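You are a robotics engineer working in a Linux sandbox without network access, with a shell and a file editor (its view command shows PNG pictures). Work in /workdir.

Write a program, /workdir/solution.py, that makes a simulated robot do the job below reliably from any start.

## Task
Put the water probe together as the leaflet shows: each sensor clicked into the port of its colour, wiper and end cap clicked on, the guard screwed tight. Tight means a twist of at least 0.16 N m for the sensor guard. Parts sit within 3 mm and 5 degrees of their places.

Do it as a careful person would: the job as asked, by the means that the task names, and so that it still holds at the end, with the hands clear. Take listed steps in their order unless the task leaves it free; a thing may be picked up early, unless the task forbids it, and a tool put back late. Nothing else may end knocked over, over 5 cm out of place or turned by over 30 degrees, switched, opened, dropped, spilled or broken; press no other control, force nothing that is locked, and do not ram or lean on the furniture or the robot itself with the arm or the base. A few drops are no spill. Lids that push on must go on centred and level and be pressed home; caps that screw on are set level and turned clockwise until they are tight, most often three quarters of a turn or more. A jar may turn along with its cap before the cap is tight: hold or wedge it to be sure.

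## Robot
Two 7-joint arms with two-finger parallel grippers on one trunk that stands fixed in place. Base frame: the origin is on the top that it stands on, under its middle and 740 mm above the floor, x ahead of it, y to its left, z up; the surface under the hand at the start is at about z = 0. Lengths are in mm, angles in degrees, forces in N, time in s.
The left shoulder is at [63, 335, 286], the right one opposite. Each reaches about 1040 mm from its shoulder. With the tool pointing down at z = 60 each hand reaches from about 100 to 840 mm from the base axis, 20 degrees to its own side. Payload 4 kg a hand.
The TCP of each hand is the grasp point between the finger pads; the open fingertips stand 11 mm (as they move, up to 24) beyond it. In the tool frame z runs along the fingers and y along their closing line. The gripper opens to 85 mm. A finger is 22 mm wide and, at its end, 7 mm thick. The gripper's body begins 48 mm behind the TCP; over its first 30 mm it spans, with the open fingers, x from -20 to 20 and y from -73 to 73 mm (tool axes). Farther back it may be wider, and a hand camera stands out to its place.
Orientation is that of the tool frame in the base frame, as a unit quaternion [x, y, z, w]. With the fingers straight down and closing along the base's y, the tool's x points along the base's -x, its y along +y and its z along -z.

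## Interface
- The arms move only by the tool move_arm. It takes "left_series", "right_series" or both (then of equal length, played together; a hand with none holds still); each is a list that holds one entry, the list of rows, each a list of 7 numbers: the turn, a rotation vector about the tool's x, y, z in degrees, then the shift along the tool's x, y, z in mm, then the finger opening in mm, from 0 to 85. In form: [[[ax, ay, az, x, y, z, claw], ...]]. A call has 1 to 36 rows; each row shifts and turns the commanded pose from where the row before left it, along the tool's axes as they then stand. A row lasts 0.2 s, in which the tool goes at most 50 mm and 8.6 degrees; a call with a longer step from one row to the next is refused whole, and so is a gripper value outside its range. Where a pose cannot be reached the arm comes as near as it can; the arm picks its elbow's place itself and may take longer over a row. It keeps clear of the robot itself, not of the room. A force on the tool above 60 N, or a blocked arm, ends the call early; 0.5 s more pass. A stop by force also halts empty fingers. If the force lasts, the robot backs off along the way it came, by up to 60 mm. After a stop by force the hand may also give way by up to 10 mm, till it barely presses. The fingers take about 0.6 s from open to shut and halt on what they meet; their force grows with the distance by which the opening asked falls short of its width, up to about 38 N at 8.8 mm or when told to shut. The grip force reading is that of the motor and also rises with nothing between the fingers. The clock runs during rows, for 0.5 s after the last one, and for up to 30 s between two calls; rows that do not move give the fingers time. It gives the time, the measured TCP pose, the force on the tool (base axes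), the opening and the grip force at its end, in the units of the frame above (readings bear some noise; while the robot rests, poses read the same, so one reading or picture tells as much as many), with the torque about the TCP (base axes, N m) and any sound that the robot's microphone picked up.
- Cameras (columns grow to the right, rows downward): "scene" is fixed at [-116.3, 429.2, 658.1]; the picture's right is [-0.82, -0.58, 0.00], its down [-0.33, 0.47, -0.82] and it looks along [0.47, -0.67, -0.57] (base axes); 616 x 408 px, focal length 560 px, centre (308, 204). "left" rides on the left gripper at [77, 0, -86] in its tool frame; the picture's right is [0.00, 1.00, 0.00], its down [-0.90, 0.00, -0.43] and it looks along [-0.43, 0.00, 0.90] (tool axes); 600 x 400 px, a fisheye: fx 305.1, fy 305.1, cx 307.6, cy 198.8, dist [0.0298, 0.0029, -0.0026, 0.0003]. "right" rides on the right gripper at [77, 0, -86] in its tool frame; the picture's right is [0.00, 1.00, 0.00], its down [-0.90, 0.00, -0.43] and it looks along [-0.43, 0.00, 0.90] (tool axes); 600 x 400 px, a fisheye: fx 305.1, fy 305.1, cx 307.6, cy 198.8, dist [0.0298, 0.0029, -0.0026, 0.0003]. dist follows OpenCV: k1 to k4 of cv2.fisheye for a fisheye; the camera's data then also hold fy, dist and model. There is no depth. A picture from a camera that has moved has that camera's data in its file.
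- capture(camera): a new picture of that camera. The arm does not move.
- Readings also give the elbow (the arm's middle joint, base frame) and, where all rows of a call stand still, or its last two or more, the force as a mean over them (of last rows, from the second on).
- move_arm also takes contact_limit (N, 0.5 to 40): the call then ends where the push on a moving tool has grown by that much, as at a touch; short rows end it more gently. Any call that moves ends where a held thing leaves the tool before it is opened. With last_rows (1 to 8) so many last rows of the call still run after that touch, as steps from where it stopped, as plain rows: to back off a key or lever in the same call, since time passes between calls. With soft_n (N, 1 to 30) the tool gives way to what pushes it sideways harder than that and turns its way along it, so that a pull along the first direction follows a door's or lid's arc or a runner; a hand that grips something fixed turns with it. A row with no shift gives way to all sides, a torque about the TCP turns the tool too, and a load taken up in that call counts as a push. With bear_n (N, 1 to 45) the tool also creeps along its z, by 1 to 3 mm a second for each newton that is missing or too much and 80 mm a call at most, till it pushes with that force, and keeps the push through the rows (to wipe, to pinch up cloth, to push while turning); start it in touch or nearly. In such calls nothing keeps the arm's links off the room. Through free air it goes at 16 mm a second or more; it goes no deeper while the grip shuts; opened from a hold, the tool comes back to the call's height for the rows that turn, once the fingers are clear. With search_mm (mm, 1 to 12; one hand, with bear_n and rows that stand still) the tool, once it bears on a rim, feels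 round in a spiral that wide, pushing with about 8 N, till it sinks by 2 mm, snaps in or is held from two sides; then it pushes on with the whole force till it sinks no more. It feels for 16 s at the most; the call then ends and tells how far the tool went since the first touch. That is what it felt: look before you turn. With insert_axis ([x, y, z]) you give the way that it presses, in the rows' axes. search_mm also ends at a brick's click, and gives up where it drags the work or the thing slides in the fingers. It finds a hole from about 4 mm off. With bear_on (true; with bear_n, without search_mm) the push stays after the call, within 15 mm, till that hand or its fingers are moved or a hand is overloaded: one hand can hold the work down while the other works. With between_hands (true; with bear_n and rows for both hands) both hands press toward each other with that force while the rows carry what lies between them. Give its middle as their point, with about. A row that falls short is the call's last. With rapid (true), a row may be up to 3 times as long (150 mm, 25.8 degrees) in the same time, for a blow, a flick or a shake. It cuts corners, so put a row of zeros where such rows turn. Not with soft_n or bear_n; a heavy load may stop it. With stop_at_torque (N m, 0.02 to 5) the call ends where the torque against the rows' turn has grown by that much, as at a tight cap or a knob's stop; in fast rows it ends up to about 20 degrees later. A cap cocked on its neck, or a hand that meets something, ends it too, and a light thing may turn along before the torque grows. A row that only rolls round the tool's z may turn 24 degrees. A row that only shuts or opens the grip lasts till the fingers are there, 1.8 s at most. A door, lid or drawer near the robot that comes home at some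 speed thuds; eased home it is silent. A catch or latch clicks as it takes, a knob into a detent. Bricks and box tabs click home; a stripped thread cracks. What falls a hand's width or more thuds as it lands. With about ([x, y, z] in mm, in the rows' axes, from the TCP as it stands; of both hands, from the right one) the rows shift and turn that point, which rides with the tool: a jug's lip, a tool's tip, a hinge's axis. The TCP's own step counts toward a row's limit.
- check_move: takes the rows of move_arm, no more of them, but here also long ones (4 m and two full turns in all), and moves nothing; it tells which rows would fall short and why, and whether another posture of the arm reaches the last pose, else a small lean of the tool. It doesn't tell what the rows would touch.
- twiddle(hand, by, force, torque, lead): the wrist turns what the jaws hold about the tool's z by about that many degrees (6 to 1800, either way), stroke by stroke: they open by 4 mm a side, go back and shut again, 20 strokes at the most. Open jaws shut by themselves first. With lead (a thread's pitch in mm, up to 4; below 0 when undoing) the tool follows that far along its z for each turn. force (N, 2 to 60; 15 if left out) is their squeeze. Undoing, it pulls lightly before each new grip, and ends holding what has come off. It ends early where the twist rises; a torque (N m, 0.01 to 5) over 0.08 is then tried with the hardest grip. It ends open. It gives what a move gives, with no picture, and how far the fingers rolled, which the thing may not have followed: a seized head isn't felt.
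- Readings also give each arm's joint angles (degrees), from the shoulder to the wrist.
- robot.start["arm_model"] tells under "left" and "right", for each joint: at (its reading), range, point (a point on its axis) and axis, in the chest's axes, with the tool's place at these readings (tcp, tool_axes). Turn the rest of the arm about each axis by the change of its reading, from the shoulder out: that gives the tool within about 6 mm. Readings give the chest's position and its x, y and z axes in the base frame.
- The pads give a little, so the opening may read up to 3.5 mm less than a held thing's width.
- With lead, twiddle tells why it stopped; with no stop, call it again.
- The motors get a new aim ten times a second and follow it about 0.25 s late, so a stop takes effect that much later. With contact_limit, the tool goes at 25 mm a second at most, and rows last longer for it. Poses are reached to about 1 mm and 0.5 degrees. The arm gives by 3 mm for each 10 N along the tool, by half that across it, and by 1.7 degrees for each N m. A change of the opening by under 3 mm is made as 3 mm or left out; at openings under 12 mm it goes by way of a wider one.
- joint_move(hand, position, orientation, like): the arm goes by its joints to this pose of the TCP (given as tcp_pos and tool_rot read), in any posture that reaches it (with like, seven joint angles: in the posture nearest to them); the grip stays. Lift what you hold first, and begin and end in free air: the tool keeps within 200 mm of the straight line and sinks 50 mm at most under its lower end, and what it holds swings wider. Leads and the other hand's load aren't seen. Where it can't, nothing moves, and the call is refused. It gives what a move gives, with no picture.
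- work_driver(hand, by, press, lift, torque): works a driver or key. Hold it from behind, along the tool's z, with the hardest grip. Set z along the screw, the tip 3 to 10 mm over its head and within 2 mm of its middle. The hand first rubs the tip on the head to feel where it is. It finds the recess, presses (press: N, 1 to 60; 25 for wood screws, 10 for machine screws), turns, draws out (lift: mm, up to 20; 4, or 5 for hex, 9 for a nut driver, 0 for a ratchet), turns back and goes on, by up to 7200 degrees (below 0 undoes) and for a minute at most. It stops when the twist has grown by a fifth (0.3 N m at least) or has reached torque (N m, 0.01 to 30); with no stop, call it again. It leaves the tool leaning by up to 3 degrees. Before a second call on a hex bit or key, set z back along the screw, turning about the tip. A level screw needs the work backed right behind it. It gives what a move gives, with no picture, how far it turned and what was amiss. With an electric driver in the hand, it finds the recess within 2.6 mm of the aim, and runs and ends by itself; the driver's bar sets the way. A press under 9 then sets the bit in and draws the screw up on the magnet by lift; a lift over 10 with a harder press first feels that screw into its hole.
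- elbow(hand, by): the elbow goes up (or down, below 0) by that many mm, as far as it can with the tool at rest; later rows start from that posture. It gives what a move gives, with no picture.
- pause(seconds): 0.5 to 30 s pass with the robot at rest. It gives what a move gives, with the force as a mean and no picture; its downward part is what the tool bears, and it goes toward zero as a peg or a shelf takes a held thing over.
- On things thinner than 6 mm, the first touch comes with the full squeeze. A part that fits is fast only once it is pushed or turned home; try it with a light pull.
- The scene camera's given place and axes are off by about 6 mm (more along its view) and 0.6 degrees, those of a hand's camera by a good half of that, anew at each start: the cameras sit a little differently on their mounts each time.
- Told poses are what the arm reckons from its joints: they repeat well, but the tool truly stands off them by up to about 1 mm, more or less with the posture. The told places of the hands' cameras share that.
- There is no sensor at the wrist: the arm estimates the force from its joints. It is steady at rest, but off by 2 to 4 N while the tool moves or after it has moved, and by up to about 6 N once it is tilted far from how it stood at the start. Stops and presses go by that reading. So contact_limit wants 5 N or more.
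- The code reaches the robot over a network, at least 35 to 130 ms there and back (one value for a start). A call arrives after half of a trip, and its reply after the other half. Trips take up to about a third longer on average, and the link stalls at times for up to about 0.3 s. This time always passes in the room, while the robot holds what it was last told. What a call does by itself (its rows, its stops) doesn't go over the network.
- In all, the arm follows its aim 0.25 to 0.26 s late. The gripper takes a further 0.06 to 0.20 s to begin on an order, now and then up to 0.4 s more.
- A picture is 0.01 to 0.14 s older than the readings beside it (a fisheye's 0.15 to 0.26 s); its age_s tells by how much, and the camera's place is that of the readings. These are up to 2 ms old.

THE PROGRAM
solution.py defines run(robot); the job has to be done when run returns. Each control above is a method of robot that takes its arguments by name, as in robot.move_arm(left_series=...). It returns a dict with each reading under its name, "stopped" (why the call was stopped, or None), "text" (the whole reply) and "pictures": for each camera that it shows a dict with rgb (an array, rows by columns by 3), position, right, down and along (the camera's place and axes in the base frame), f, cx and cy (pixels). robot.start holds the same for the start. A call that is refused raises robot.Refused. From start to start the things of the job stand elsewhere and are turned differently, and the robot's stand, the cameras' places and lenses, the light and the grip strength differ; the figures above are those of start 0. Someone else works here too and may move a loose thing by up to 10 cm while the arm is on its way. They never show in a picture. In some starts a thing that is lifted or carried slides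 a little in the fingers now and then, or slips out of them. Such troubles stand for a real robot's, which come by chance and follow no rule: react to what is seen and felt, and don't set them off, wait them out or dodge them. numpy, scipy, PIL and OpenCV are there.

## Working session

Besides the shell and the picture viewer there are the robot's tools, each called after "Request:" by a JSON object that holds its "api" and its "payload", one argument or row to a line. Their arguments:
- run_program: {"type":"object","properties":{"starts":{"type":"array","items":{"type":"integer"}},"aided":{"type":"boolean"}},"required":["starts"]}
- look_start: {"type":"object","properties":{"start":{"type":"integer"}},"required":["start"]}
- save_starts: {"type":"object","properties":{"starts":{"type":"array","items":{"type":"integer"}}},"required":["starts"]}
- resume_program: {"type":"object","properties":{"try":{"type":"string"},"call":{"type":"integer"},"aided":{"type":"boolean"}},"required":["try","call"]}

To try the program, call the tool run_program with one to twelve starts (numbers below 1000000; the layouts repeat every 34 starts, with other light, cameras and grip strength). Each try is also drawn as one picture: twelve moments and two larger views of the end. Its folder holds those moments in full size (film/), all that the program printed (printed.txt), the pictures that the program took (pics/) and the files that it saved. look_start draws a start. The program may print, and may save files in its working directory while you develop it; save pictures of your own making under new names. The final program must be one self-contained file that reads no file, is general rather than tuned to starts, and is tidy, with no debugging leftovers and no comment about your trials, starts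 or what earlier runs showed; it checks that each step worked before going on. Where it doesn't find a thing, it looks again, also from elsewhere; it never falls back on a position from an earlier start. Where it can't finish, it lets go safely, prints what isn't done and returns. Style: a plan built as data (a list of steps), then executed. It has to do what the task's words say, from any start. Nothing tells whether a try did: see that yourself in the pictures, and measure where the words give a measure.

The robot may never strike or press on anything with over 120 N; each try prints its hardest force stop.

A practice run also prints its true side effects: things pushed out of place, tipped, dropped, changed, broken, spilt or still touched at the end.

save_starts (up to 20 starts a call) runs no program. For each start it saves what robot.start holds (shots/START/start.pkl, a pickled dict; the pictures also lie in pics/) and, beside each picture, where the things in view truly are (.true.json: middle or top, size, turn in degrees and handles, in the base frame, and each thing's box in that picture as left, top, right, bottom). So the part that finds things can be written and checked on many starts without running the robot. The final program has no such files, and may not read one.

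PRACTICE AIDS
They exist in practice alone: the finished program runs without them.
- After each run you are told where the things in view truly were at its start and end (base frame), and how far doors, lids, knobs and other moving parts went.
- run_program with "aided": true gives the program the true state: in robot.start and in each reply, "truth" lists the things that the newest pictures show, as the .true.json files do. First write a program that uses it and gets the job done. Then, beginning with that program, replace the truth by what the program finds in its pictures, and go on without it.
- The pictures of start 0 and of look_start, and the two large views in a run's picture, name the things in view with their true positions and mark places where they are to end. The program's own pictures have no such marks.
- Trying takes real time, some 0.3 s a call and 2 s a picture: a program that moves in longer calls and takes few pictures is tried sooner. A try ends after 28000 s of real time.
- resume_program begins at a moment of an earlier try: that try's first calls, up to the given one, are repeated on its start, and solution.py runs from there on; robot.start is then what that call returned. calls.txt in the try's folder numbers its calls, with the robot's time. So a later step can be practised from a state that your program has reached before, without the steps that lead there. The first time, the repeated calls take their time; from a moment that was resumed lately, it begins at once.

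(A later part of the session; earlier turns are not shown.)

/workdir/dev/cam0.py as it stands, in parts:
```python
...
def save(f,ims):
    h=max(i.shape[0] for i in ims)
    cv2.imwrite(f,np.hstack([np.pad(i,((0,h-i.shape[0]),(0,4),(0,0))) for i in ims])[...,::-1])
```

```bash
cd /workdir && cat src/80_steps.py
```

```text
# ---------------------------------------------------------------- handling a part

FIRM = (0.5, 0.5, 0.5, 0.6, 0.8, 0)     # the spread of a held part that has not slid
SLID = (1.5, 0.6, 5, 1, 6, 0)
RUN_UP = 6.0                            # how far behind a part a push begins
HOPS = [(0, 0), (2, 0), (-2, 0), (0, 2), (0, -2), (4, 0), (-4, 0), (2, 2), (-2, -2), (2, -2), (-2, 2)]


def grasp(arm, part, place):
    """Shut the fingers on a part, which they centre between them."""
    held = inverse(arm.tool) @ place
    rot = swing(held[:3, 2], held[:3, 2] * (1, 0, 1)) @ held[:3, :3]
    arm.set_opening(0)
    arm.part, arm.held = part, frame(rot, carry(held, part.hold * EZ) * (1, 0, 1) - part.hold * rot[:, 2])
    arm.check_hold()


def reach(arm, goal, part):
    """Bring the fingers to a tool frame near a part."""
    if arm.feel(goal, 5):
        arm.feel(goal, 5)
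    if np.linalg.norm((goal - arm.tool)[:3, 3]) > 3.5:
        raise Setback(f"something is in the way to the {part.name}")


def pick_up(bench, grip):
    """Lift a part with a chosen grip."""
    arm, part = grip.arm, grip.part
    place = bench.places[part]
    tool = inverse(place) @ grip.way[-1]
    note("grip", arm.side, part.hold, grip.opening, "lean", angle_between(-tool[:3, 2], EZ), tool[2, 0], carry(inverse(tool), part.hold * EZ))  # DEV
    bench.check_probe(arm)
    bench.tried.append(grip.way[-1])
    arm.set_opening(grip.opening)
    bench.go(arm, arm.best_posture([grip.way[0], grip.way[-1]], bench.room(part))[1], bench.room())
    for distance, shift in ((22, 2.0), (0, 1.0)):
        place, support = bench.refit_resting(part, place, [arm.capture()], shift)
        if support < SHOWN - 0.04:
            raise Setback(f"the {part.name} is no longer where it was")
        reach(arm, place @ tool @ frame(pos=-distance * EZ), part)
    grasp(arm, part, place)
    bench.origin, bench.state["clicked"] = bench.places.pop(part), False
    if in_rack(part, place):
        bench.holes.append(place)
    arm.rise(45)
    arm.check_hold()


def measure(arm, view, blocks, spread, pitch=0.0):
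    """The held part's frame in the tool's as a view shows it, and the support."""
    place = arm.tool @ arm.held
    along, across = place[:3, 2], unit(np.cross(arm.tool[:3, 1], place[:3, 2]))
    pivot = frame(np.array([across, np.cross(along, across), along]).T, carry(place, arm.part.hold * EZ))
    local = inverse(pivot) @ place
    pivot, support = fit(arm.part.solids(local, bars=False), pivot @ frame(turn(EY, pitch)), spread, [view], blocks)
    note_fit("held", arm.part, place, pivot @ local, support, arm.part.solids(place, bars=False), [view])  # DEV
    return inverse(arm.tool) @ pivot @ local, support


def has_slid(bench, arm):
    """Look at the held part, and take up any slide in the fingers. Tells whether there was one."""
    view, blocks = arm.capture(), bench.assembly()
    arm.check_hold()
    _, firm = measure(arm, view, blocks, FIRM)
    held, support = measure(arm, view, blocks, SLID)
    if support < SHOWN:
        turned = [measure(arm, view, blocks, SLID, pitch) for pitch in (-30, -15, 15, 30)]
        held, support = max([(held, support), *turned], key=lambda result: result[1])
    slid = support > max(firm + 0.03, SHOWN) and np.linalg.norm((held - arm.held)[:3, 3]) > 2.5
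    if slid:
        note("SLID", (held - arm.held)[:3, 3], angle_between(held[:3, 2], arm.held[:3, 2]))  # DEV
        arm.held = held
    return slid


def hover(bench, arm, goal):
    """Carry the held part to above goal."""
    for _ in range(4):
        room = bench.room()
        _, posture, _ = cheapest(arm, room, *place_ways(arm.part, goal, inverse(arm.held), room, -1.0))
        bench.go(arm, posture, room)
        if not has_slid(bench, arm):
            return
    raise Setback(f"the {arm.part.name} keeps sliding in the fingers")


def aim(bench, arm, goal):
    """Where to send the held part's foot so that it comes to goal, by a picture of it from just above."""
    view, part = arm.capture(), arm.part
    held, support = measure(arm, view, bench.assembly(), FIRM)
    if support > SHOWN - 0.07:
        goal = shifted(goal, arm.tool[:3, :3] @ (arm.held - held)[:3, 3] * (1, 1, 0))
    before = bench.home(part)
    if part != GUARD and np.linalg.norm((goal - before)[:3, 3]) < 10:
        bench.refit_probe(view, 1.0, part.solids(arm.tool @ arm.held))
    return shifted(goal, (bench.home(part) - before)[:3, 3])


def sink(arm, goal):
    """Lower the held part towards goal until it stands on something."""
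    for _ in range(3):
        before = arm.above(goal)
        if not arm.feel(arm.aligned(goal), 2.5) or before - arm.above(goal) < 1.5 or arm.above(goal) < 4:
            break


def feel_round(arm):
    """Press down and feel round for the opening."""
    arm.play(arm.still(4), bear_n=8, search_mm=4, insert_axis=(arm.tool[:3, :3].T @ -EZ).tolist())


def set_down(bench, arm, goal, depth):
    """Lower the held part into a place of some depth; where it stands up on the rim, try a little to the side."""
    part, probe = arm.part, bench.probe
    hover(bench, arm, goal)
    for hop in HOPS:
        arm.feel(arm.aligned(shifted(goal, (depth + 12) * EZ)), 5)
        across = unit(arm.tool[:3, 1] * (1, 1, 0))
        bench.probe = probe
        spot = shifted(aim(bench, arm, goal), hop[0] * np.cross(across, EZ) + hop[1] * across)
        arm.settle(arm.aligned(shifted(spot, (depth + 4) * EZ)))
        sink(arm, shifted(spot, -2 * EZ))
        note("lowered", hop, arm.above(goal), "foot off", (arm.tool @ arm.held - spot)[:2, 3], true_of(arm, part))  # DEV
        if part == CAP and depth and arm.above(goal) > 3.5:
            feel_round(arm)
            note("searched", arm.above(goal), true_of(arm, part))  # DEV
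        arm.check_hold()
        if arm.above(goal) < max(depth / 2, 4):
            return
        arm.rise(hover_height(part) - arm.above(goal))
        if has_slid(bench, arm):
            hover(bench, arm, goal)
    raise Setback(f"the {part.name} does not go in")


def let_go(bench, arm, place):
    """Open the fingers, leave the held part standing at place, and draw the hand back."""
    part, arm.part = arm.part, None
    bench.places[part] = place
    arm.set_opening(part.width + {WIPER: 9, GUARD: 24, CAP: 24}.get(part, 5))
    arm.withdraw(bench.room())


def free_places(bench, part):
    """Frames at which a part could be set down: the rack's empty holes, and the spots with the most room."""
    for hole in bench.holes if part in SENSORS else ():
        if bench.loose().gap(carry(hole, 30 * EZ)[None, None], 0)[0] > 20:
            yield hole
    spots = carry(bench.board, [(x, y, 40) for x in (-40, 0) for y in (-360, -310, -170, -130, 130, 170, 310, 360)])
    room = np.minimum(bench.things(part).gap(spots[:, None], 0), 110)
    for spot in spots[np.argsort(np.linalg.norm(spots - bench.places[part][:3, 3], axis=1) / 12 - room)[:3]]:
        axes = [EZ] if part == CAP else turn(EZ, np.array([90.0, 270, 135, 225, 45, 315])) @ EX
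        for axis in axes:
            yield part.resting(axis_frame(spot - part.length / 2 * axis, axis), bench.ground())


def plan_move(bench, part):
    """A grip and a goal for setting a part down where it is easy to take, or None."""
    place = bench.places[part]
    if not choose_grip(bench, part, place, place):
        return None
    for goal in free_places(bench, part):
        later = choose_grip(bench, part, goal, bench.stand(part))
        grip = later and later.cost < 150 and choose_grip(bench, part, place, goal)
        if grip:
            return grip, goal
    return None


def push_strokes(part, place, shift):
    """The strokes of a fingertip's front edge that move a loose part by shift: where each starts, its way and cost,
    and whether it rolls the part from above."""
    balls, ahead = part.balls(place), unit(shift)
    middle, aside = carry(place, part.length / 2 * EZ), np.cross(EZ, ahead)
    balls = balls[np.abs((balls[:, :3] - middle) @ aside) < PAD_WIDTH / 2 + balls[:, 3]]
    rear = middle * (1, 1, 0) + ahead * (((balls[:, :3] - middle) @ ahead - balls[:, 3]).min() - RUN_UP)
    across = abs(ahead @ place[:3, 2]) < 0.5
    highest = (balls[:, 2] + balls[:, 3]).max() if across else middle[2]
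    strokes = [(rear + offset * aside + (floor + 1.5) * EZ, shift + RUN_UP * ahead, 3 * abs(offset) + floor, False)
               for offset in (0, -6, 6) for floor in (0, BOARD_TOP, RACK_TOP) if floor + 3 < highest]
    if part in SENSORS and across and np.linalg.norm(shift) < 15:
        top = middle + (part.width / 2 - 1.2) * EZ
        strokes += [(top + lead * ahead, 2 * shift, 2 * lead, True) for lead in (4, 9, 14, 18)]
    return strokes


def push_ways(bench, part, shift):
    """Ways on which shut fingertips come down at a loose part and move it by shift, and their costs."""
    corners = np.array([(x * PAD_WIDTH / 2, y * 7, fingertip(0)) for x in (-1, 1) for y in (-1, 1)])
    strokes, ahead = push_strokes(part, bench.places[part], shift), unit(shift)
    heading = np.degrees(np.arctan2(ahead[1], ahead[0]))
    axes = np.vstack([-EZ] + [cone(tilt, heading + np.arange(0, 360, 30)) for tilt in (18, 32, 45)])
    ways, costs = [], []
    for axis, yaw in product(axes[axes @ ahead > -0.33], range(0, 360, 45)):
        rot = swing(-EZ, axis) @ turn(EZ, heading + yaw) @ DOWN
        tips = corners @ rot.T
        lowest = np.average(tips, axis=0, weights=np.exp(-tips[:, 2] / 3))
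        edge = lowest + ahead * ((tips - lowest) @ ahead).max() + EZ * (tips[:, 2].min() - lowest[2])
        for start, way, cost, rolls in strokes:
            if not rolls or abs(axis @ ahead) < 0.05 and yaw % 180 == 0:
                ways.append([frame(rot, start - edge + move) for move in (-40 * axis, -10 * axis, 0, way / 2, way)])
                costs.append(cost + 40 * np.hypot(*axis[:2]) + yaw % 90 / 3)
    ways, hand = np.array(ways), hand_balls(0)
    costs += tightness(part.solids(bench.places[part]), ways[:, :2], hand, 1.5)
    return ways, costs + tightness(bench.room(part), ways, hand, 0.8)


def push_options(bench, part):
    """Shifts along or across a part's axis, each with its goal, the most promising first. The way has to be free.
    A fall over an edge sets a part rolling, and the guard must not be rolled over one at all."""
    place, things = bench.places[part], bench.things(part)
    balls, ends = part.balls(place), [0 * EZ, part.length * EZ]
    if (balls[:, 2] - balls[:, 3]).max() < BOARD_TOP - 1:
        things.boxes.append(bench.ground().boxes[1])
    axis, spacing = (EX, 45.0) if upright(place) else (unit(place[:3, 2] * (1, 1, 0)), 90.0)
    options = []
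    for ahead, distance in product(turn(EZ, np.arange(0, 360, spacing)) @ axis, (12, 25, 50, 85, 125)):
        gaps = things.gap(balls[:, :3] + np.linspace(0, distance, 11)[:, None, None] * ahead, balls[:, 3])
        goal, beyond = (part.resting(shifted(place, way * ahead), bench.ground()) for way in (distance, distance + 20))
        middle, fall = carry(goal, part.length / 2 * EZ), carry(place - beyond, ends)[:, 2].max()
        runs_off = part == GUARD and fall > 2 and abs(ahead @ place[:3, 2]) < 0.5
        if gaps.min() > min(gaps[0], 0) - 2 and middle[0] > 30 and not runs_off:
            room = 2 * min(gaps[-1], 30) + min(things.gap((middle + 90 * EZ)[None, None], 0)[0], 100)
            again = sum(np.linalg.norm(middle - other) < 15 for other in bench.pushed)
            options.append((distance / 5 + 8 * abs(fall) + 60 * again - room, distance * ahead, goal))
    return [option[1:] for option in sorted(options, key=lambda option: option[0])]


def plan_push(bench, part):
    """The arm, its posture, the tool's way and the goal of a push: one that brings a grip, or else most room."""
    plans = []
    for shift, goal in push_options(bench, part):
        with suppress(Setback):
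            ways, costs = push_ways(bench, part, shift)
            arm, posture, index = cheapest_arm(bench.arms, bench.room(part), ways, costs)
            plans.append((arm, posture, ways[index], goal))
            if choose_grip(bench, part, goal, bench.stand(part)):
                return plans[-1]
    if not plans:
        raise Setback(f"the {part.name} is shut in")
    return plans[0]


def push(bench, part):
    arm, posture, way, goal = plan_push(bench, part)
    bench.pushed.append(carry(goal, part.length / 2 * EZ))
    arm.set_opening(0)
    bench.go(arm, posture, bench.room())
    reach(arm, way[2], part)
    note("push", arm.side, arm.tool[:3, 3] - way[2][:3, 3], arm.tool[:3, 2], way[-1][:3, 3] - way[2][:3, 3], true_of(arm, part))  # DEV
    arm.slide(way[-1], 4, contact_limit=12)
    bench.places[part] = goal
    arm.slide(shifted(arm.tool, (way[0] - way[2])[:3, 3] + 3 * unit((way[2] - way[-1])[:3, 3])), 10)
    note("pushed", carry(goal, part.length / 2 * EZ), true_of(arm, part))  # DEV


def make_way(bench, part):
    """Move a part that cannot be put on from where it is, or else a part close by, to where there is room."""
    balls, racked = part.balls(bench.places[part]), in_rack(part, bench.places[part])
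    gaps = {other: other.solids(bench.places[other]).gap(balls[None, :, :3], balls[:, 3])[0] for other in PARTS
            if other == part or other in bench.places and not in_rack(other, bench.places[other])}
    for other in sorted((other for other in gaps if gaps[other] < (70 if racked else 20)), key=gaps.get):
        if other != part:
            bench.locate(other)
        move = plan_move(bench, other)
        if move:
            grip, goal = move
            note("moving aside", other.name, goal[:3, 3], goal[:3, 2])  # DEV
            pick_up(bench, grip)
            set_down(bench, grip.arm, goal, PLUG * in_rack(other, goal))
            let_go(bench, grip.arm, goal)
            return
    if racked:
        raise Setback(f"there is no way to grip the {part.name}")
    push(bench, part)


def put_on(bench, part):
    """Bring a part to its place on the probe and let it stand there."""
    for _ in range(5):
        bench.locate(part)
        if bench.on_probe(part):
            return
        grip = choose_grip(bench, part, bench.places[part], bench.stand(part))
        if grip:
            pick_up(bench, grip)
            set_down(bench, grip.arm, bench.stand(part), {GUARD: 72, CAP: 7}.get(part, PLUG))
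            let_go(bench, grip.arm, bench.stand(part))
            return
        make_way(bench, part)
    raise Setback(f"there is no way to grip the {part.name}")


def come_above(bench, part, point, opening, yaws, height):
    """Bring a hand, pointing down, to some height above a point of a part on the probe. Returns its arm."""
    ways = [[frame(turn(EZ, yaw) @ DOWN, point + rise * EZ) for rise in (height, 0)] for yaw in yaws]
    room = bench.room(part)
    arm, posture, _ = cheapest_arm(bench.arms, room, ways, tightness(room, ways, hand_balls(opening), 1.0))
    arm.set_opening(opening)
    bench.go(arm, posture, bench.room())
    return arm


# ---------------------------------------------------------------- the steps

TIGHT = 0.3             # N m
STROKE = 130.0          # degrees


def find_bench(bench):
    """Find the board in the pictures from where the cameras stand, or else from higher up."""
    patch, views = Patch((0, -760), (700, 760), BOARD_TOP / 2, 5.0), []
    for least in (0.72, 0.62):
        views += [bench.scene()] + [arm.capture() for arm in bench.arms]
        board, score = find_board(views, Solids(), patch, np.arange(-45, 46, 3.0))
        note("board", board[:3, 3], score)  # DEV
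        if score > least:
            bench.site = bench.board = board
            bench.probe = board @ frame(pos=(-15, 0, PROBE_TOP))
            return
        for arm in bench.arms:
            arm.slide(frame(arm.tool[:3, :3], (300, arm.tool[1, 3], 430)))
    raise Setback("the board is not to be seen")


def read_ports(bench, arm):
    """Look at the ports from several sides: this gives their places and colours, and the camera's mount."""
    arm.mount, arm.calibrated = np.eye(4), False
    views, sightings = [], []
    for tilt, distance in ((10, 260), (35, 180), (35, 200), (10, 170), (35, 180), (25, 230), (25, 200)):
        views.append(bench.look([arm], bench.probe[:3, 3], cone(tilt, range(0, 360, 45)), distance, views))
        ports = find_ports(views[-1], bench.probe, 12 if sightings else 45)
        if ports:
            sightings.append((views[-1], ports[0]))
            mount, bench.probe, misfit = calibrate(sightings, bench.probe)
            note("calibration", len(sightings), mount[:3, 3], bench.probe[:3, 3], misfit, ports[1])  # DEV
            if len(sightings) >= 5 and misfit < 1.2:
                arm.mount, arm.calibrated = mount, True
                order = min(permutations(sensor.port for sensor in SENSORS),
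                            key=lambda order: np.abs(wrap(ports[1] - [HUES[colour][0] for colour in order])).sum())
                bench.ports.update(zip(order, port_points(np.eye(4))))
                return views
    raise Setback("the probe's ports are not to be seen")


def survey(bench):
    """Find the probe and all the parts."""
    find_bench(bench)
    clear_hands(bench)
    views = []
    for arm in bench.arms:
        views += read_ports(bench, arm)
        views += bench.sweep([spot for spot in NEAR_SPOTS if spot[1] * arm.kin.shoulder[1] > 0], [arm])
    bench.move_board(views, 2.0, np.arange(-4, 4.1, 0.5))
    bench.site = bench.board
    bench.spot_all(views)


def click_home(bench, part):
    """Put a part on, and press it down with shut fingertips, ever harder, until it clicks."""
    put_on(bench, part)
    top = carry(bench.home(part), (part.length + fingertip(0)) * EZ)
    arm = come_above(bench, part, top, 0, range(0, 360, 15), 30)
    for height, step in ((8, 5), (-7, 2)):
        arm.feel(frame(arm.tool[:3, :3], top + height * EZ), step)
    note("touched", arm.tool[2, 3] - top[2])  # DEV
    for force in (16, 24, 31, 38, 45):
        if arm.tool[2, 3] > top[2] - 4 and not bench.state["clicked"]:
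            arm.play(arm.still(8), bear_n=force)
    height = arm.tool[2, 3] - top[2]
    note("pressed", bench.state["clicked"], force, height, true_of(arm, part))  # DEV
    arm.rise(50)
    if abs(height) > 4:
        raise Setback(f"the {part.name} is not in its place")
    if not bench.state["clicked"]:
        raise Setback(f"the {part.name} did not click")
    bench.fasten(part)


def shuts_out(bench, first, second):
    """Whether it would be hard to put in the second sensor once the first is in."""
    later = copy(bench)
    later.places, later.fitted = dict(bench.places), list(bench.fitted)
    later.fasten(first)
    grip = choose_grip(later, second, later.places[second], later.stand(second))
    return not grip or grip.cost > AWKWARD


def click_both(bench, *pair):
    """Click in the two sensors of one step of the leaflet, in an order that leaves room for both."""
    if all(part in bench.places and not bench.on_probe(part) for part in pair) and shuts_out(bench, *pair):
        pair = pair[::-1]
    for part in sorted(pair, key=bench.on_probe, reverse=True):
        if part not in bench.fitted:
            click_home(bench, part)


def take_guard(bench):
    """Take the guard, where it stands round the sensors, by its upper ring from above. Returns the arm,
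    and how far the highest point of its foot stood above its seat."""
    if not bench.find_on_probe(GUARD):
        raise Setback("the guard is not on the probe")
    place = bench.places[GUARD]
    ring = carry(place, GUARD.hold * EZ)
    lean = (ring - bench.probe[:3, 3]) * (1, 1, 0)
    yaws = np.degrees(np.arctan2(lean[1], lean[0])) + np.arange(90, 450, 180 if np.linalg.norm(lean) > 3 else 30)
    arm = come_above(bench, GUARD, ring + 10 * EZ, 85, yaws, 45)
    closer, support = bench.refit(GUARD, place, [arm.capture()], (1, 1, 0.3, 0.5, 0.5, 0))
    place = closer if support > SHOWN else place
    foot, ring = place[:3, 3], carry(place, GUARD.hold * EZ)
    across = arm.tool[:3, 1]
    reach(arm, frame(arm.tool[:3, :3], ring + 10 * EZ - across * np.clip((ring - foot) @ across, -8, 8)), GUARD)
    grasp(arm, GUARD, place)
    return arm, foot[2] - bench.home(GUARD)[2, 3] + GUARD.width / 2 * np.hypot(*place[:2, 2])


def set_on_thread(bench, arm):
    """Lift the guard off the rim of the neck, and lower it again, level and centred."""
    seat = bench.home(GUARD)
    arm.rise(NECK + 3 - arm.above(seat), 3)
    spot = aim(bench, arm, seat)
    arm.settle(arm.aligned(shifted(spot, (NECK + 3) * EZ)))
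    sink(arm, shifted(spot, (THREAD_START - 2) * EZ))
    note("neck", arm.above(seat), true_of(arm, GUARD))  # DEV
    if arm.above(seat) > (THREAD_START + NECK) / 2:
        feel_round(arm)
        note("neck searched", arm.above(seat), true_of(arm, GUARD))  # DEV
    arm.roll(60, 8, bear_n=6, stop_at_torque=TIGHT)
    note("neck turned", arm.above(seat), true_of(arm, GUARD))  # DEV


def turn_tight(bench, arm):
    """Turn the guard, stroke by stroke about the middle of the wrist's range, until it stops twice running."""
    arm.roll(36, 8, bear_n=6, stop_at_torque=TIGHT)
    stops = 0
    for _ in range(16):
        arm.set_opening(GUARD.width + 16)
        if not stops:
            arm.roll(-STROKE / 2 - arm.kin.wrist(arm.posture), 20)
        if arm.link_gap(arm.posture[None], bench.ground() + bench.bounds(), Solids())[0] < 12:
            raise Setback(f"the {arm.side} arm has no room to turn the guard")
        reply = arm.call("twiddle", hand=arm.side, by=STROKE, force=30, torque=TIGHT, lead=PITCH)
        note("twiddled", reply["stopped"], reply["fingers rolled"], true_of(arm, GUARD), true_of(arm, None))  # DEV
        stops = stops + 1 if "torque" in (reply["stopped"] or "") else 0
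        if stops > 1 and reply["fingers rolled"] < 20:
            return
    raise Setback("the guard does not get tight")


def screw_on(bench, part):
    """Put the guard on, set it level on its thread, and turn it until it is tight."""
    put_on(bench, part)
    for _ in range(4):
        arm, height = take_guard(bench)
        note("guard stands at", height)  # DEV
        if height < NECK - 2.7:
            break
        set_on_thread(bench, arm)
        let_go(bench, arm, bench.stand(part))
    else:
        raise Setback("the guard does not go over the neck")
    turn_tight(bench, arm)
    let_go(bench, arm, bench.home(part))
    if not bench.find_on_probe(part) or bench.places[part][2, 3] > bench.home(part)[2, 3] + 3.5:
        raise Setback("the guard is not screwed home")
    bench.fasten(part)


def clear_hands(bench):
    for arm in bench.arms:
        bench.park(arm)


def put_back(bench, arm):
    """Set the held part down where it was picked up, or else lower it to what is below."""
    part, origin = arm.part, bench.origin
    for _ in range(2):
        with suppress(Setback):
            arm.check_hold()
            arm.rise(np.clip(hover_height(part) - arm.above(bench.home(part)), 0, 100))
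            set_down(bench, arm, origin, PLUG * in_rack(part, origin))
            let_go(bench, arm, origin)
            return
    arm.check_hold()
    balls = part.balls(arm.tool @ arm.held)
    lowest = shifted(arm.tool, -(balls[:, 2] - balls[:, 3]).min() * EZ)
    for _ in range(3):
        arm.feel(lowest, 5)


def back_off(bench):
    """Put back what is carried, and draw back the hands."""
    for arm in bench.arms:
        if arm.part and arm.part not in bench.places:
            with suppress(Setback):
                put_back(bench, arm)
        arm.part = None
        if arm.tool[2, 3] < 250:
            if arm.read("gripper_width") > 4:
                arm.set_opening(min(arm.read("gripper_width") + 8, 85))
            arm.withdraw(bench.room())
```

```bash
cd /workdir && cat > dev/mont47.py <<'EOF'
import sys, glob, os
from PIL import Image, ImageDraw
def mont(files, out, cols=4, size=(400,267)):
    rows=(len(files)+cols-1)//cols
    im=Image.new('RGB',(cols*size[0],rows*size[1]))
    for i,f in enumerate(files):
        t=Image.open(f).convert('RGB').resize(size); ImageDraw.Draw(t).text((4,4),f.split('/')[-3][-7:]+' '+os.path.basename(f),fill=(255,255,0))
        im.paste(t,((i%cols)*size[0],(i//cols)*size[1]))
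    im.save(out)
if __name__=='__main__':
    files=[]
    for s in sys.argv[2:]:
        run,a,b=s.split(':')
        files+=sorted(glob.glob(f'runs/{run}/pics/*.png'),key=lambda f:int(os.path.basename(f).split('_')[0]))[int(a):int(b) or None]
    mont(files,sys.argv[1])
EOF
python dev/mont47.py /tmp/m.png 047_start63:-24:-16 047_start64:-22:-14
```

```text
(no output)
```

View /tmp/m.png

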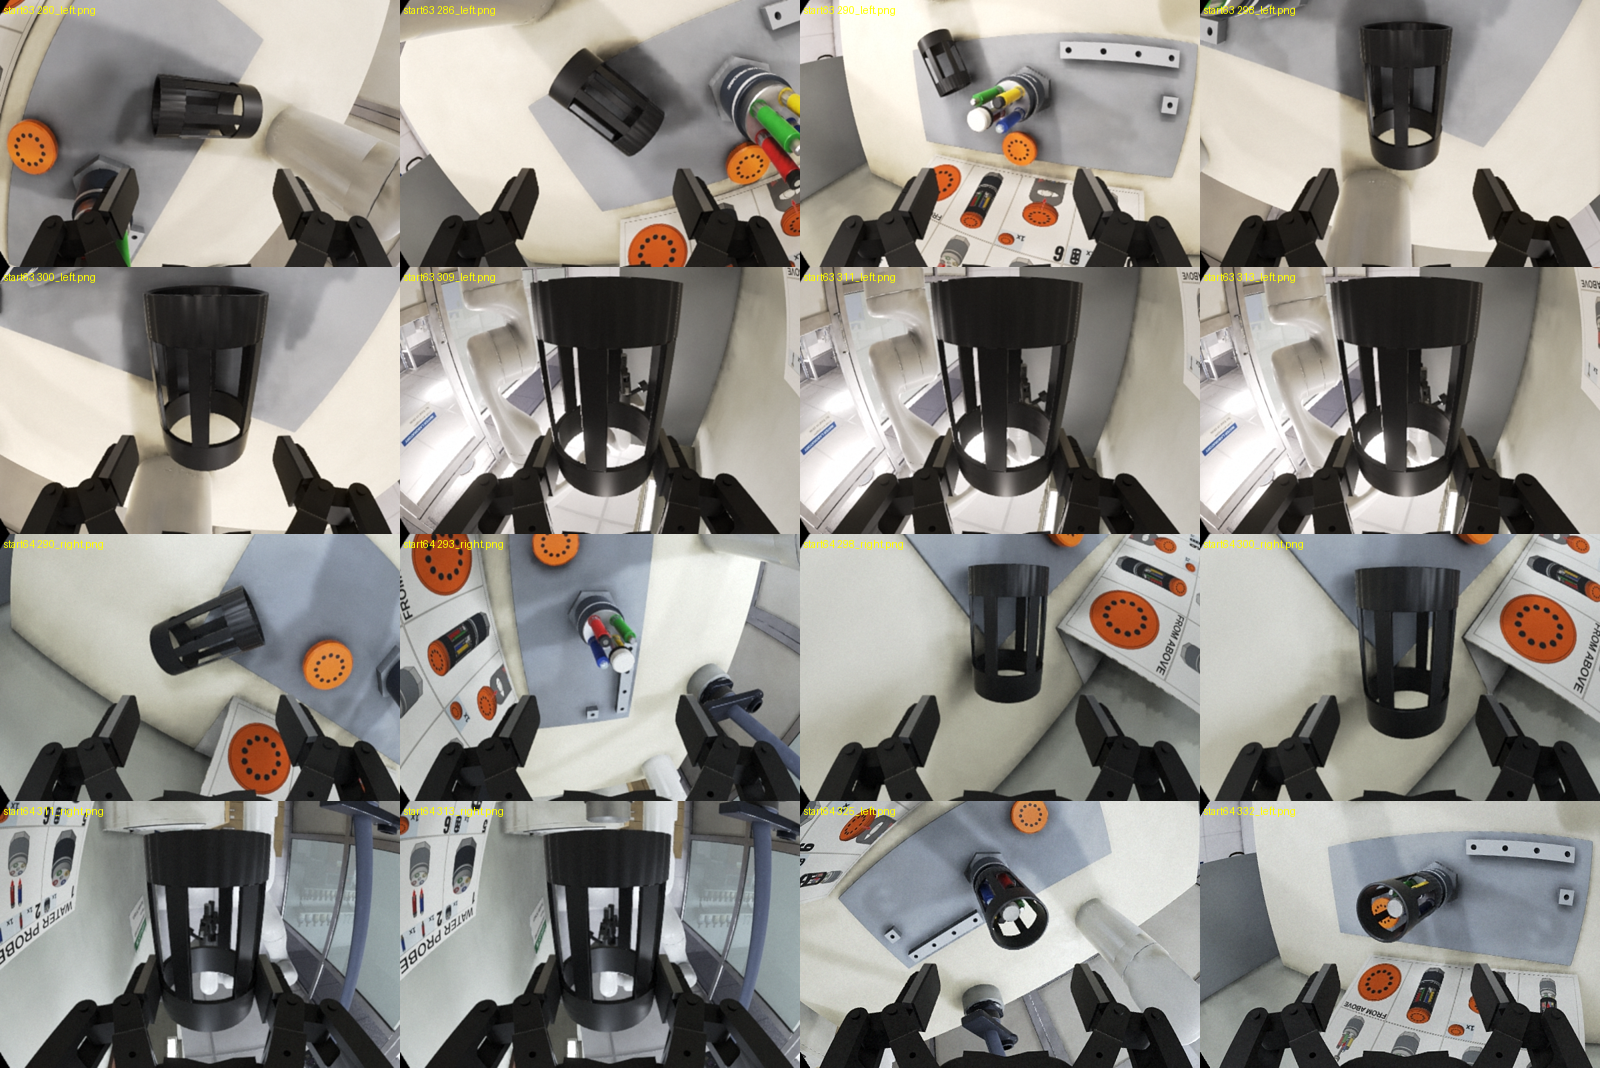

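```bash
cd /workdir && awk '{print $4}' runs/047_start56/calls.txt | sort | uniq -c; awk 'NF>4' runs/047_start56/calls.txt | head; diff src_v2/40_arm.py src/40_arm.py; cat src/40_arm.py
```

```text
    193 capture
    396 joint_move
    200 move_arm
     10 twiddle
113c113
<         """The trunk and this arm in a posture, as an obstacle for the other arm."""
---
>         """This arm in a posture, as an obstacle for the other arm."""
115,116c115,117
<         solids = trunk() + self.column()
<         for a, b, radius in ((points[1], points[3], 62), (points[3], points[5], 56), (points[5], tool[:3, 3], 50)):
---
>         solids = Solids()
>         solids.add_rod(points[1], points[3] + 50 * unit(points[3] - points[1]), 62)
>         for a, b, radius in ((points[3], points[5], 56), (points[5], tool[:3, 3], 50)):
121,125c122,128
<     def column(self):
<         solids = Solids()
<         foot = self.kin.shoulder * (1, 1, 0)
<         solids.add_rod(foot, foot + 200 * EZ, 52)
<         solids.add_rod(foot + 200 * EZ, self.kin.shoulder + 50 * EZ, 68)
---
>     def base(self):
>         """The trunk, and the columns on which the arms stand."""
>         solids = trunk()
>         for shoulder in (self.kin.shoulder, self.other.kin.shoulder):
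>             foot = shoulder * (1, 1, 0)
>             solids.add_rod(foot, foot + 200 * EZ, 48)
>             solids.add_rod(foot + 200 * EZ, shoulder + 50 * EZ, 65)
128,129c131,132
<     def link_gap(self, q, room, others):
<         """Clearance of the links from the room, and of the whole arm from the robot itself."""
---
>     def link_gap(self, q, room, other):
>         """Clearance of the links from the room and the other arm, and of the hand from both arms."""
132,138c135,138
<         gap = np.minimum((room + others).gap(centres, radii), self.column().gap(centres[:, 7:], radii[7:]))
<         hand = np.array([(0, -35, -40, 55), (0, 35, -40, 55), (0, 0, -100, 60), (70, 0, -100, 35),
<                          (55, 0, -150, 50), (0, 0, -170, 45), (0, 0, -240, 45)], float)
<         gap = np.minimum(gap, (others + self.column()).gap_at(tools, hand))
<         held = hand[:, :3] @ tools[:, :3, :3].transpose(0, 2, 1) + tools[:, None, :3, 3]
<         apart = np.linalg.norm(held[:, :, None] - centres[:, None, :5], axis=-1) - hand[:, 3:] - radii[:5]
<         return np.minimum(gap, apart.min(axis=(1, 2)))
---
>         hand = ROUGH_HAND[:, :3] @ tools[:, :3, :3].transpose(0, 2, 1) + tools[:, None, :3, 3]
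>         apart = np.linalg.norm(hand[:, :, None] - centres[:, None, :5], axis=-1) - ROUGH_HAND[:, 3:] - radii[:5]
>         return np.min([room.gap(centres[:, 4:], radii[4:]), other.gap(centres, radii),
>                        other.gap(hand, ROUGH_HAND[:, 3]), apart.min(axis=(1, 2))], axis=0)
150a151
>         space = np.minimum(gap, self.base().gap_at(tools, ROUGH_HAND).min())
153c154
<         cost = (np.maximum(30 - margin, 0) + np.maximum(60 - gap, 0) / 2 + np.maximum(560 - elbow, 0) / 12
---
>         cost = (np.maximum(30 - margin, 0) + np.maximum(60 - space, 0) / 2 + np.maximum(560 - elbow, 0) / 12
# ---------------------------------------------------------------- moving an arm


SEARCHES = ((24, 20, 1), (24, 45, 1), (24, 75, 1), (24, 60, 2), (12, 20, 1), (12, 45, 1), (12, 75, 2), (12, 110, 3))


class Setback(Exception):
    """A step did not work out and may be tried again."""


class Arm:
    """One arm: its readings, its moves and the planning of its postures and paths."""

    TWISTS = np.arange(-168.0, 169.0, 8.0)

    def __init__(self, robot, side, state):
        self.robot, self.side, self.state = robot, side, state
        self.kin = Kinematics(robot.start["arm_model"][side], np.array(robot.start["chest position"]))
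        self.opening = float(np.clip(self.read("gripper_width"), 0, 85))
        self.other = None
        self.rest = self.posture
        self.part = None        # what the fingers hold
        self.held = None        # its frame in the tool's
        self.mount = np.eye(4)  # how the camera sits off its told place
        self.calibrated = False

    def read(self, name):
        return np.array(self.state[f"{self.side}_{name}"], float)

    @property
    def tool(self):
        return frame(Rotation.from_quat(self.read("tool_rot")).as_matrix(), self.read("tcp_pos"))

    @property
    def posture(self):
        return self.read("joint angles")

    def call(self, control, **arguments):
        try:
            reply = getattr(self.robot, control)(**arguments)
        except self.robot.Refused as refusal:
            raise Setback(f"{control} was refused: {refusal}") from None
        self.state.update(reply)
        self.state["clicked"] |= "snap" in str(reply.get("heard"))
        trace(self, control, arguments, reply)  # DEV
        if "blocked" in str(reply.get("stopped")):
            raise Setback(f"the {self.side} arm was blocked")
        return reply

    def capture(self):
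        view = View(self.call("capture", camera=self.side)["pictures"][self.side], self)
        trace_view(view)  # DEV
        return view

    def rows_to(self, goal, step):
        """Rows for a straight move to a tool frame, at step mm a row."""
        start = self.tool
        spin = Rotation.from_matrix(start[:3, :3].T @ goal[:3, :3]).as_rotvec(degrees=True)
        shift = goal[:3, 3] - start[:3, 3]
        count = int(np.clip(np.ceil(max(np.linalg.norm(shift) / step, np.linalg.norm(spin) / 5)), 1, 34))
        return [[*spin / count, *between(start, goal, i / count)[:3, :3].T @ shift / count, self.opening]
                for i in range(count)]

    def play(self, rows, **options):
        rows = [[float(value) for value in row] for row in rows]
        return self.call("move_arm", **{f"{self.side}_series": [rows]}, **options)

    def still(self, count):
        return [[0, 0, 0, 0, 0, 0, self.opening]] * count

    def slide(self, goal, step=20.0, **options):
        return self.play(self.rows_to(goal, step), **options)

    def rise(self, height, step=12.0):
        return self.slide(shifted(self.tool, height * EZ), step)

    def feel(self, goal, step):
        """Go straight to a tool frame, unless something is touched first. Tells whether that happened."""
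        return bool(self.slide(goal, step, contact_limit=6)["stopped"])

    def settle(self, goal):
        """Go to a tool frame through free air, and take out what error is left."""
        for _ in range(3):
            self.feel(goal, 4)
            if np.linalg.norm((goal - self.tool)[:2, 3]) < 0.5:
                break

    def roll(self, degrees, step, **options):
        """Turn the hand about its own axis, at step degrees a row."""
        count = int(abs(degrees) / step) + 1
        return self.play([[0, 0, degrees / count, 0, 0, 0, self.opening]] * count, **options)

    def set_opening(self, opening):
        self.opening = float(opening)
        return self.play(self.still(2))

    def check_hold(self):
        part = self.part
        if not part or abs(self.read("gripper_width") - part.width) > 4:
            self.part = None
            raise Setback("the part is not in the fingers")

    def aligned(self, goal):
        """The tool frame, turned the least, that brings the held part's foot and axis to those of goal."""
        rot = swing((self.tool @ self.held)[:3, 2], goal[:3, 2]) @ self.tool[:3, :3]
        return frame(rot, goal[:3, 3] - rot @ self.held[:3, 3])

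    def above(self, goal):
        """How far the held part's foot is above that of goal."""
        return (self.tool @ self.held)[2, 3] - goal[2, 3]

    def solids(self, posture):
        """This arm in a posture, as an obstacle for the other arm."""
        points, tool = (values[0] for values in self.kin.forward(posture[None])[:2])
        solids = Solids()
        solids.add_rod(points[1], points[3] + 50 * unit(points[3] - points[1]), 62)
        for a, b, radius in ((points[3], points[5], 56), (points[5], tool[:3, 3], 50)):
            solids.add_rod(a - 50 * unit(b - a), b + 50 * unit(b - a), radius)
        solids.add_box(tool, (-56, -78, -175), (105, 78, 25))
        return solids

    def base(self):
        """The trunk, and the columns on which the arms stand."""
        solids = trunk()
        for shoulder in (self.kin.shoulder, self.other.kin.shoulder):
            foot = shoulder * (1, 1, 0)
            solids.add_rod(foot, foot + 200 * EZ, 48)
            solids.add_rod(foot + 200 * EZ, shoulder + 50 * EZ, 65)
        return solids

    def link_gap(self, q, room, other):
        """Clearance of the links from the room and the other arm, and of the hand from both arms."""
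        points, tools, _ = self.kin.forward(q)
        centres, radii = self.kin.link_balls(points)
        hand = ROUGH_HAND[:, :3] @ tools[:, :3, :3].transpose(0, 2, 1) + tools[:, None, :3, 3]
        apart = np.linalg.norm(hand[:, :, None] - centres[:, None, :5], axis=-1) - ROUGH_HAND[:, 3:] - radii[:5]
        return np.min([room.gap(centres[:, 4:], radii[4:]), other.gap(centres, radii),
                       other.gap(hand, ROUGH_HAND[:, 3]), apart.min(axis=(1, 2))], axis=0)

    def best_posture(self, tools, room, near=None):
        """The cost and the posture at the first of these tool frames from which all are reached."""
        q = np.array([self.kin.inverse(tool, self.TWISTS) for tool in tools])
        margin = self.kin.margin(q).min(axis=0)
        sweep = np.nan_to_num(np.abs(q - q[0]), nan=999).max(axis=(0, 2))
        usable = (margin > 5) & (sweep < 70)
        if not usable.any():
            return np.inf, None
        q, margin, sweep = q[:, usable], margin[usable], sweep[usable]
        gap = self.link_gap(q.reshape(-1, 7), room, self.other.solids(self.other.rest))
        gap = gap.reshape(len(tools), -1).min(axis=0)
        space = np.minimum(gap, self.base().gap_at(tools, ROUGH_HAND).min())
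        elbow = self.kin.forward(q[-1])[0][:, 3, 2]
        travel = np.abs(q[0] - (self.posture if near is None else near))
        cost = (np.maximum(30 - margin, 0) + np.maximum(60 - space, 0) / 2 + np.maximum(560 - elbow, 0) / 12
                + np.maximum(22 - np.abs(q[:, :, 5]).min(axis=0), 0) / 2 + np.maximum(35 - q[:, :, 3].min(axis=0), 0)
                + sweep / 8 + travel.max(axis=1) / 14 + travel.sum(axis=1) / 60
                + np.abs(self.kin.wrist(q[-1]) + 25) / 8)
        cost[gap < 15] = np.inf
        best = np.argmin(cost)
        return cost[best], q[0, best]

    def clearance(self, q, room):
        """The least gap of the arm, the hand and its load, and the tool's place, for each posture."""
        tools = self.kin.forward(q)[1]
        balls = hand_balls(np.clip(self.read("gripper_width"), 0, 85))
        if self.part:
            balls = np.vstack([balls, self.part.balls(self.held)])
        links = self.link_gap(q, room, self.other.solids(self.other.posture))
        return np.minimum(room.gap_at(tools, balls), links), tools[:, :3, 3]

    def path_cost(self, a, b, room, spare):
        """The cost of the straight way between two postures; infinite where it comes too near anything."""
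        span = np.abs(b - a).max()
        q = a + np.linspace(0, 1, int(span / 2.5) + 2)[:, None] * (b - a)
        gap, tcp = self.clearance(q, room)
        if (gap < spare(q)).any():
            return np.inf
        way = np.linalg.norm(np.diff(tcp, axis=0), axis=1)
        return span / 2 + (way * self.height_cost(tcp[1:, 2])).sum()

    def height_cost(self, z):
        """The cost of a millimetre of way: a load is carried low."""
        return (1 + np.maximum(z - 180, 0) / (60 if self.part else 400)) / 5

    def waypoints(self, ends, spread, thinning, random):
        """Postures over the straight way between two others, behind its ends, and scattered about it."""
        first, last = tools = self.kin.forward(ends)[1]
        wishes = [(shifted(tool, -back * tool[:3, 2]), end) for tool, end in zip(tools, ends) for back in (25, 60)]
        for share in (0, 0.2, 0.4, 0.6, 0.8, 1):
            middle = ends[0] + share * (ends[1] - ends[0])
            turned = self.kin.forward(middle[None])[1][0]
            for rise in (15, 40, 80, 140):
                straight = shifted(between(first, last, share), rise * EZ)
                wishes += [(straight, middle)] + [(frame(turned[:3, :3], straight[:3, 3]), middle)] * (0 < share < 1)
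        found = []
        for tool, like in wishes:
            q = self.kin.inverse(tool, self.TWISTS)
            away = np.where(self.kin.margin(q) > 5, np.abs(q - like).sum(axis=1), np.inf)
            found += [q[np.argmin(away)]] if away.min() < np.inf else []
        count = 900 * thinning
        scattered = ends[0] + random.uniform(-0.1, 1.1, (count, 1)).clip(0, 1) * (ends[1] - ends[0])
        scattered += random.normal(0, spread, (count, 7)) * random.uniform(0.2, 1, (count, 1))
        scattered = scattered[self.kin.margin(scattered) > 6]
        tcp = self.kin.forward(scattered)[1][:, :3, 3]
        detour = np.linalg.norm(tcp[:, None] - tools[:, :3, 3], axis=-1).sum(axis=1)
        return np.vstack([*found, scattered[np.argsort(detour)[:350 * thinning ** 2:thinning]]])

    def plan_path(self, goal, room):
        """Postures from the present one to goal with free straight ways between them.
        The search grows wider, and in the end makes do with a narrower gap."""
        ends = np.array([self.posture, goal])
        end_gaps = self.clearance(ends, room)[0]
        random = np.random.default_rng(0)
        for gap, spread, thinning in SEARCHES:
            def spare(q):
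                return np.minimum((end_gaps - 2 + np.abs(q[:, None] - ends).max(axis=2) * gap / 40).min(axis=1), gap)

            direct = self.path_cost(*ends, room, spare)
            if direct < 150:
                return [goal]
            nodes = self.waypoints(ends, spread, thinning, random)
            nodes = np.vstack([ends, nodes[self.clearance(nodes, room)[0] > spare(nodes) + gap / 6]])
            cost, path = self.search(nodes, room, spare)
            if min(cost, direct) < np.inf:
                return path if cost < direct else [goal]
        raise Setback(f"the {self.side} arm finds no free way")

    def search(self, nodes, room, spare):
        """The cheapest way from the first node to the second; ways are checked only as they are needed."""
        tcp = self.kin.forward(nodes)[1][:, :3, 3]
        span = np.abs(nodes[:, None] - nodes).max(axis=2)
        length, height = np.linalg.norm(tcp[:, None] - tcp, axis=2), (tcp[:, None, 2] + tcp[:, 2]) / 2
        costs = 1.25 * (span / 2 + length * self.height_cost(height)) + 8
        near = np.argsort(np.argsort(costs, axis=1), axis=1) < 14
        costs[~(near | near.T)] = np.inf
        checked = set()
        while len(checked) < 350:
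            totals, before = dijkstra(csgraph_from_dense(costs, null_value=np.inf), indices=1, return_predecessors=True)
            if totals[0] == np.inf:
                break
            way = [0]
            while way[-1] != 1:
                way.append(before[way[-1]])
            fresh = [(i, j) for i, j in zip(way, way[1:]) if (i, j) not in checked]
            if not fresh:
                return self.straighten(list(nodes[way]), room, spare)
            for i, j in fresh:
                checked |= {(i, j), (j, i)}
                costs[i, j] = costs[j, i] = self.path_cost(nodes[i], nodes[j], room, spare) + 8
        return np.inf, None

    def straighten(self, path, room, spare):
        """The cost and the postures of the cheapest way that leaves out postures of a path."""
        best = [(0.0, [])]
        for j in range(1, len(path)):
            best.append(min(((best[i][0] + self.path_cost(path[i], path[j], room, spare) + 8, best[i][1] + [path[j]])
                             for i in range(j)), key=lambda way: way[0]))
        return best[-1]

    def step_to(self, posture, halvings=3):
        """A joint move. One that is refused is made in halves, and the shortest as a straight move."""
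        tool = self.kin.forward(posture[None])[1][0]
        try:
            reply = self.call("joint_move", hand=self.side, position=tool[:3, 3].tolist(), like=posture.tolist(),
                              orientation=Rotation.from_matrix(tool[:3, :3]).as_quat().tolist())
        except Setback:
            note("REFUSED", halvings, posture)  # DEV
            if halvings:
                self.step_to((self.posture + posture) / 2, halvings - 1)
                self.step_to(posture, halvings - 1)
                return
            if np.abs(posture - self.posture).max() > 12:
                raise
            reply = self.slide(tool, 10)
        if reply["stopped"]:
            raise Setback(f"the {self.side} arm was stopped: {reply['stopped']}")

    def travel(self, goal, room):
        """Go to a posture through free air, in short joint moves."""
        if goal is None:
            raise Setback(f"the {self.side} arm does not reach there")
        start = self.posture
        for via in self.plan_path(goal, room):
            count = int(np.abs(via - start).max() / 60) + 1
            for i in range(1, count + 1):
                self.step_to(start + (via - start) * i / count)
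            start = via

    def withdraw(self, room):
        """Draw the empty hand back the way that leaves it most room: upwards, or more along its fingers."""
        tool, balls = self.tool, hand_balls(np.clip(self.read("gripper_width"), 0, 85))
        shifts = [55 * unit(up * EZ - (1 - up) * tool[:3, 2]) for up in (1, 0.75, 0.5, 0.25, 0)]
        gaps = np.array([room.gap_at([shifted(tool, share * shift) for share in np.linspace(0, 1, 9)], balls)
                         for shift in shifts])
        scores = np.minimum(gaps, 30).sum(axis=1) + 50 * np.minimum(gaps.min(axis=1), 1) - np.arange(len(shifts))
        self.slide(shifted(tool, shifts[np.argmax(scores)]), 12)
```

```bash
cd /workdir && for f in runs/0[2-4]*_start*/; do if [ -f $f/log.txt ]; then n=$(grep -c -E "SETBACK.*(left the tool|not in the fingers)" $f/log.txt); else n=$(grep -c -E "(left the tool|not in the fingers)" $f/printed.txt); fi; echo "$(basename $f) $n"; done | awk '{split($1,a,"_start"); s[a[1]]=s[a[1]]" "a[2]":"$2} END {for (k in s) print k, s[k]}' | sort
```

```text
020  0:0
021  0:0
022  0:0
023  0:0
024  0:0
025  0:0
026  1:0
027  0:0 10:0 11:0 12:0 2:0 3:0 4:0 5:0 6:0 7:0 8:0 9:0
028  0:0 12:0 13:0 5:0 6:1 9:0
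029  12:0 19:0 29:1 3:0 5:0 6:0
030  29:0
031  12:0 24:0 25:0 27:2 29:0 32:0
032  1:0 10:0 11:0 14:0 15:0 16:0 17:0 2:0 25:0 4:1 7:0 8:0
033  2:0
034  18:1 20:0 21:0 22:0 23:0 26:0 28:0 30:0 31:0 33:0 36:0 44:0
035  35:0 37:0 38:0 39:1 40:0 41:0 42:1 43:0 45:0 46:0 52:0 70:0
040  31:0
041  47:1 48:2 49:3 50:3 51:1 53:2 54:3 55:2
042  45:0
043  16:0 17:0 3:0 4:2
044  16:0 17:0 3:0 4:2
045  16:0 17:0 3:0 4:0
046  1:2 10:2 14:3 47:5 48:2 5:2 50:3 51:2 7:2 8:1
047  34:6 56:4 57:0 58:0 59:0 60:0 61:2 62:1 63:0 64:0 65:1 66:5
```

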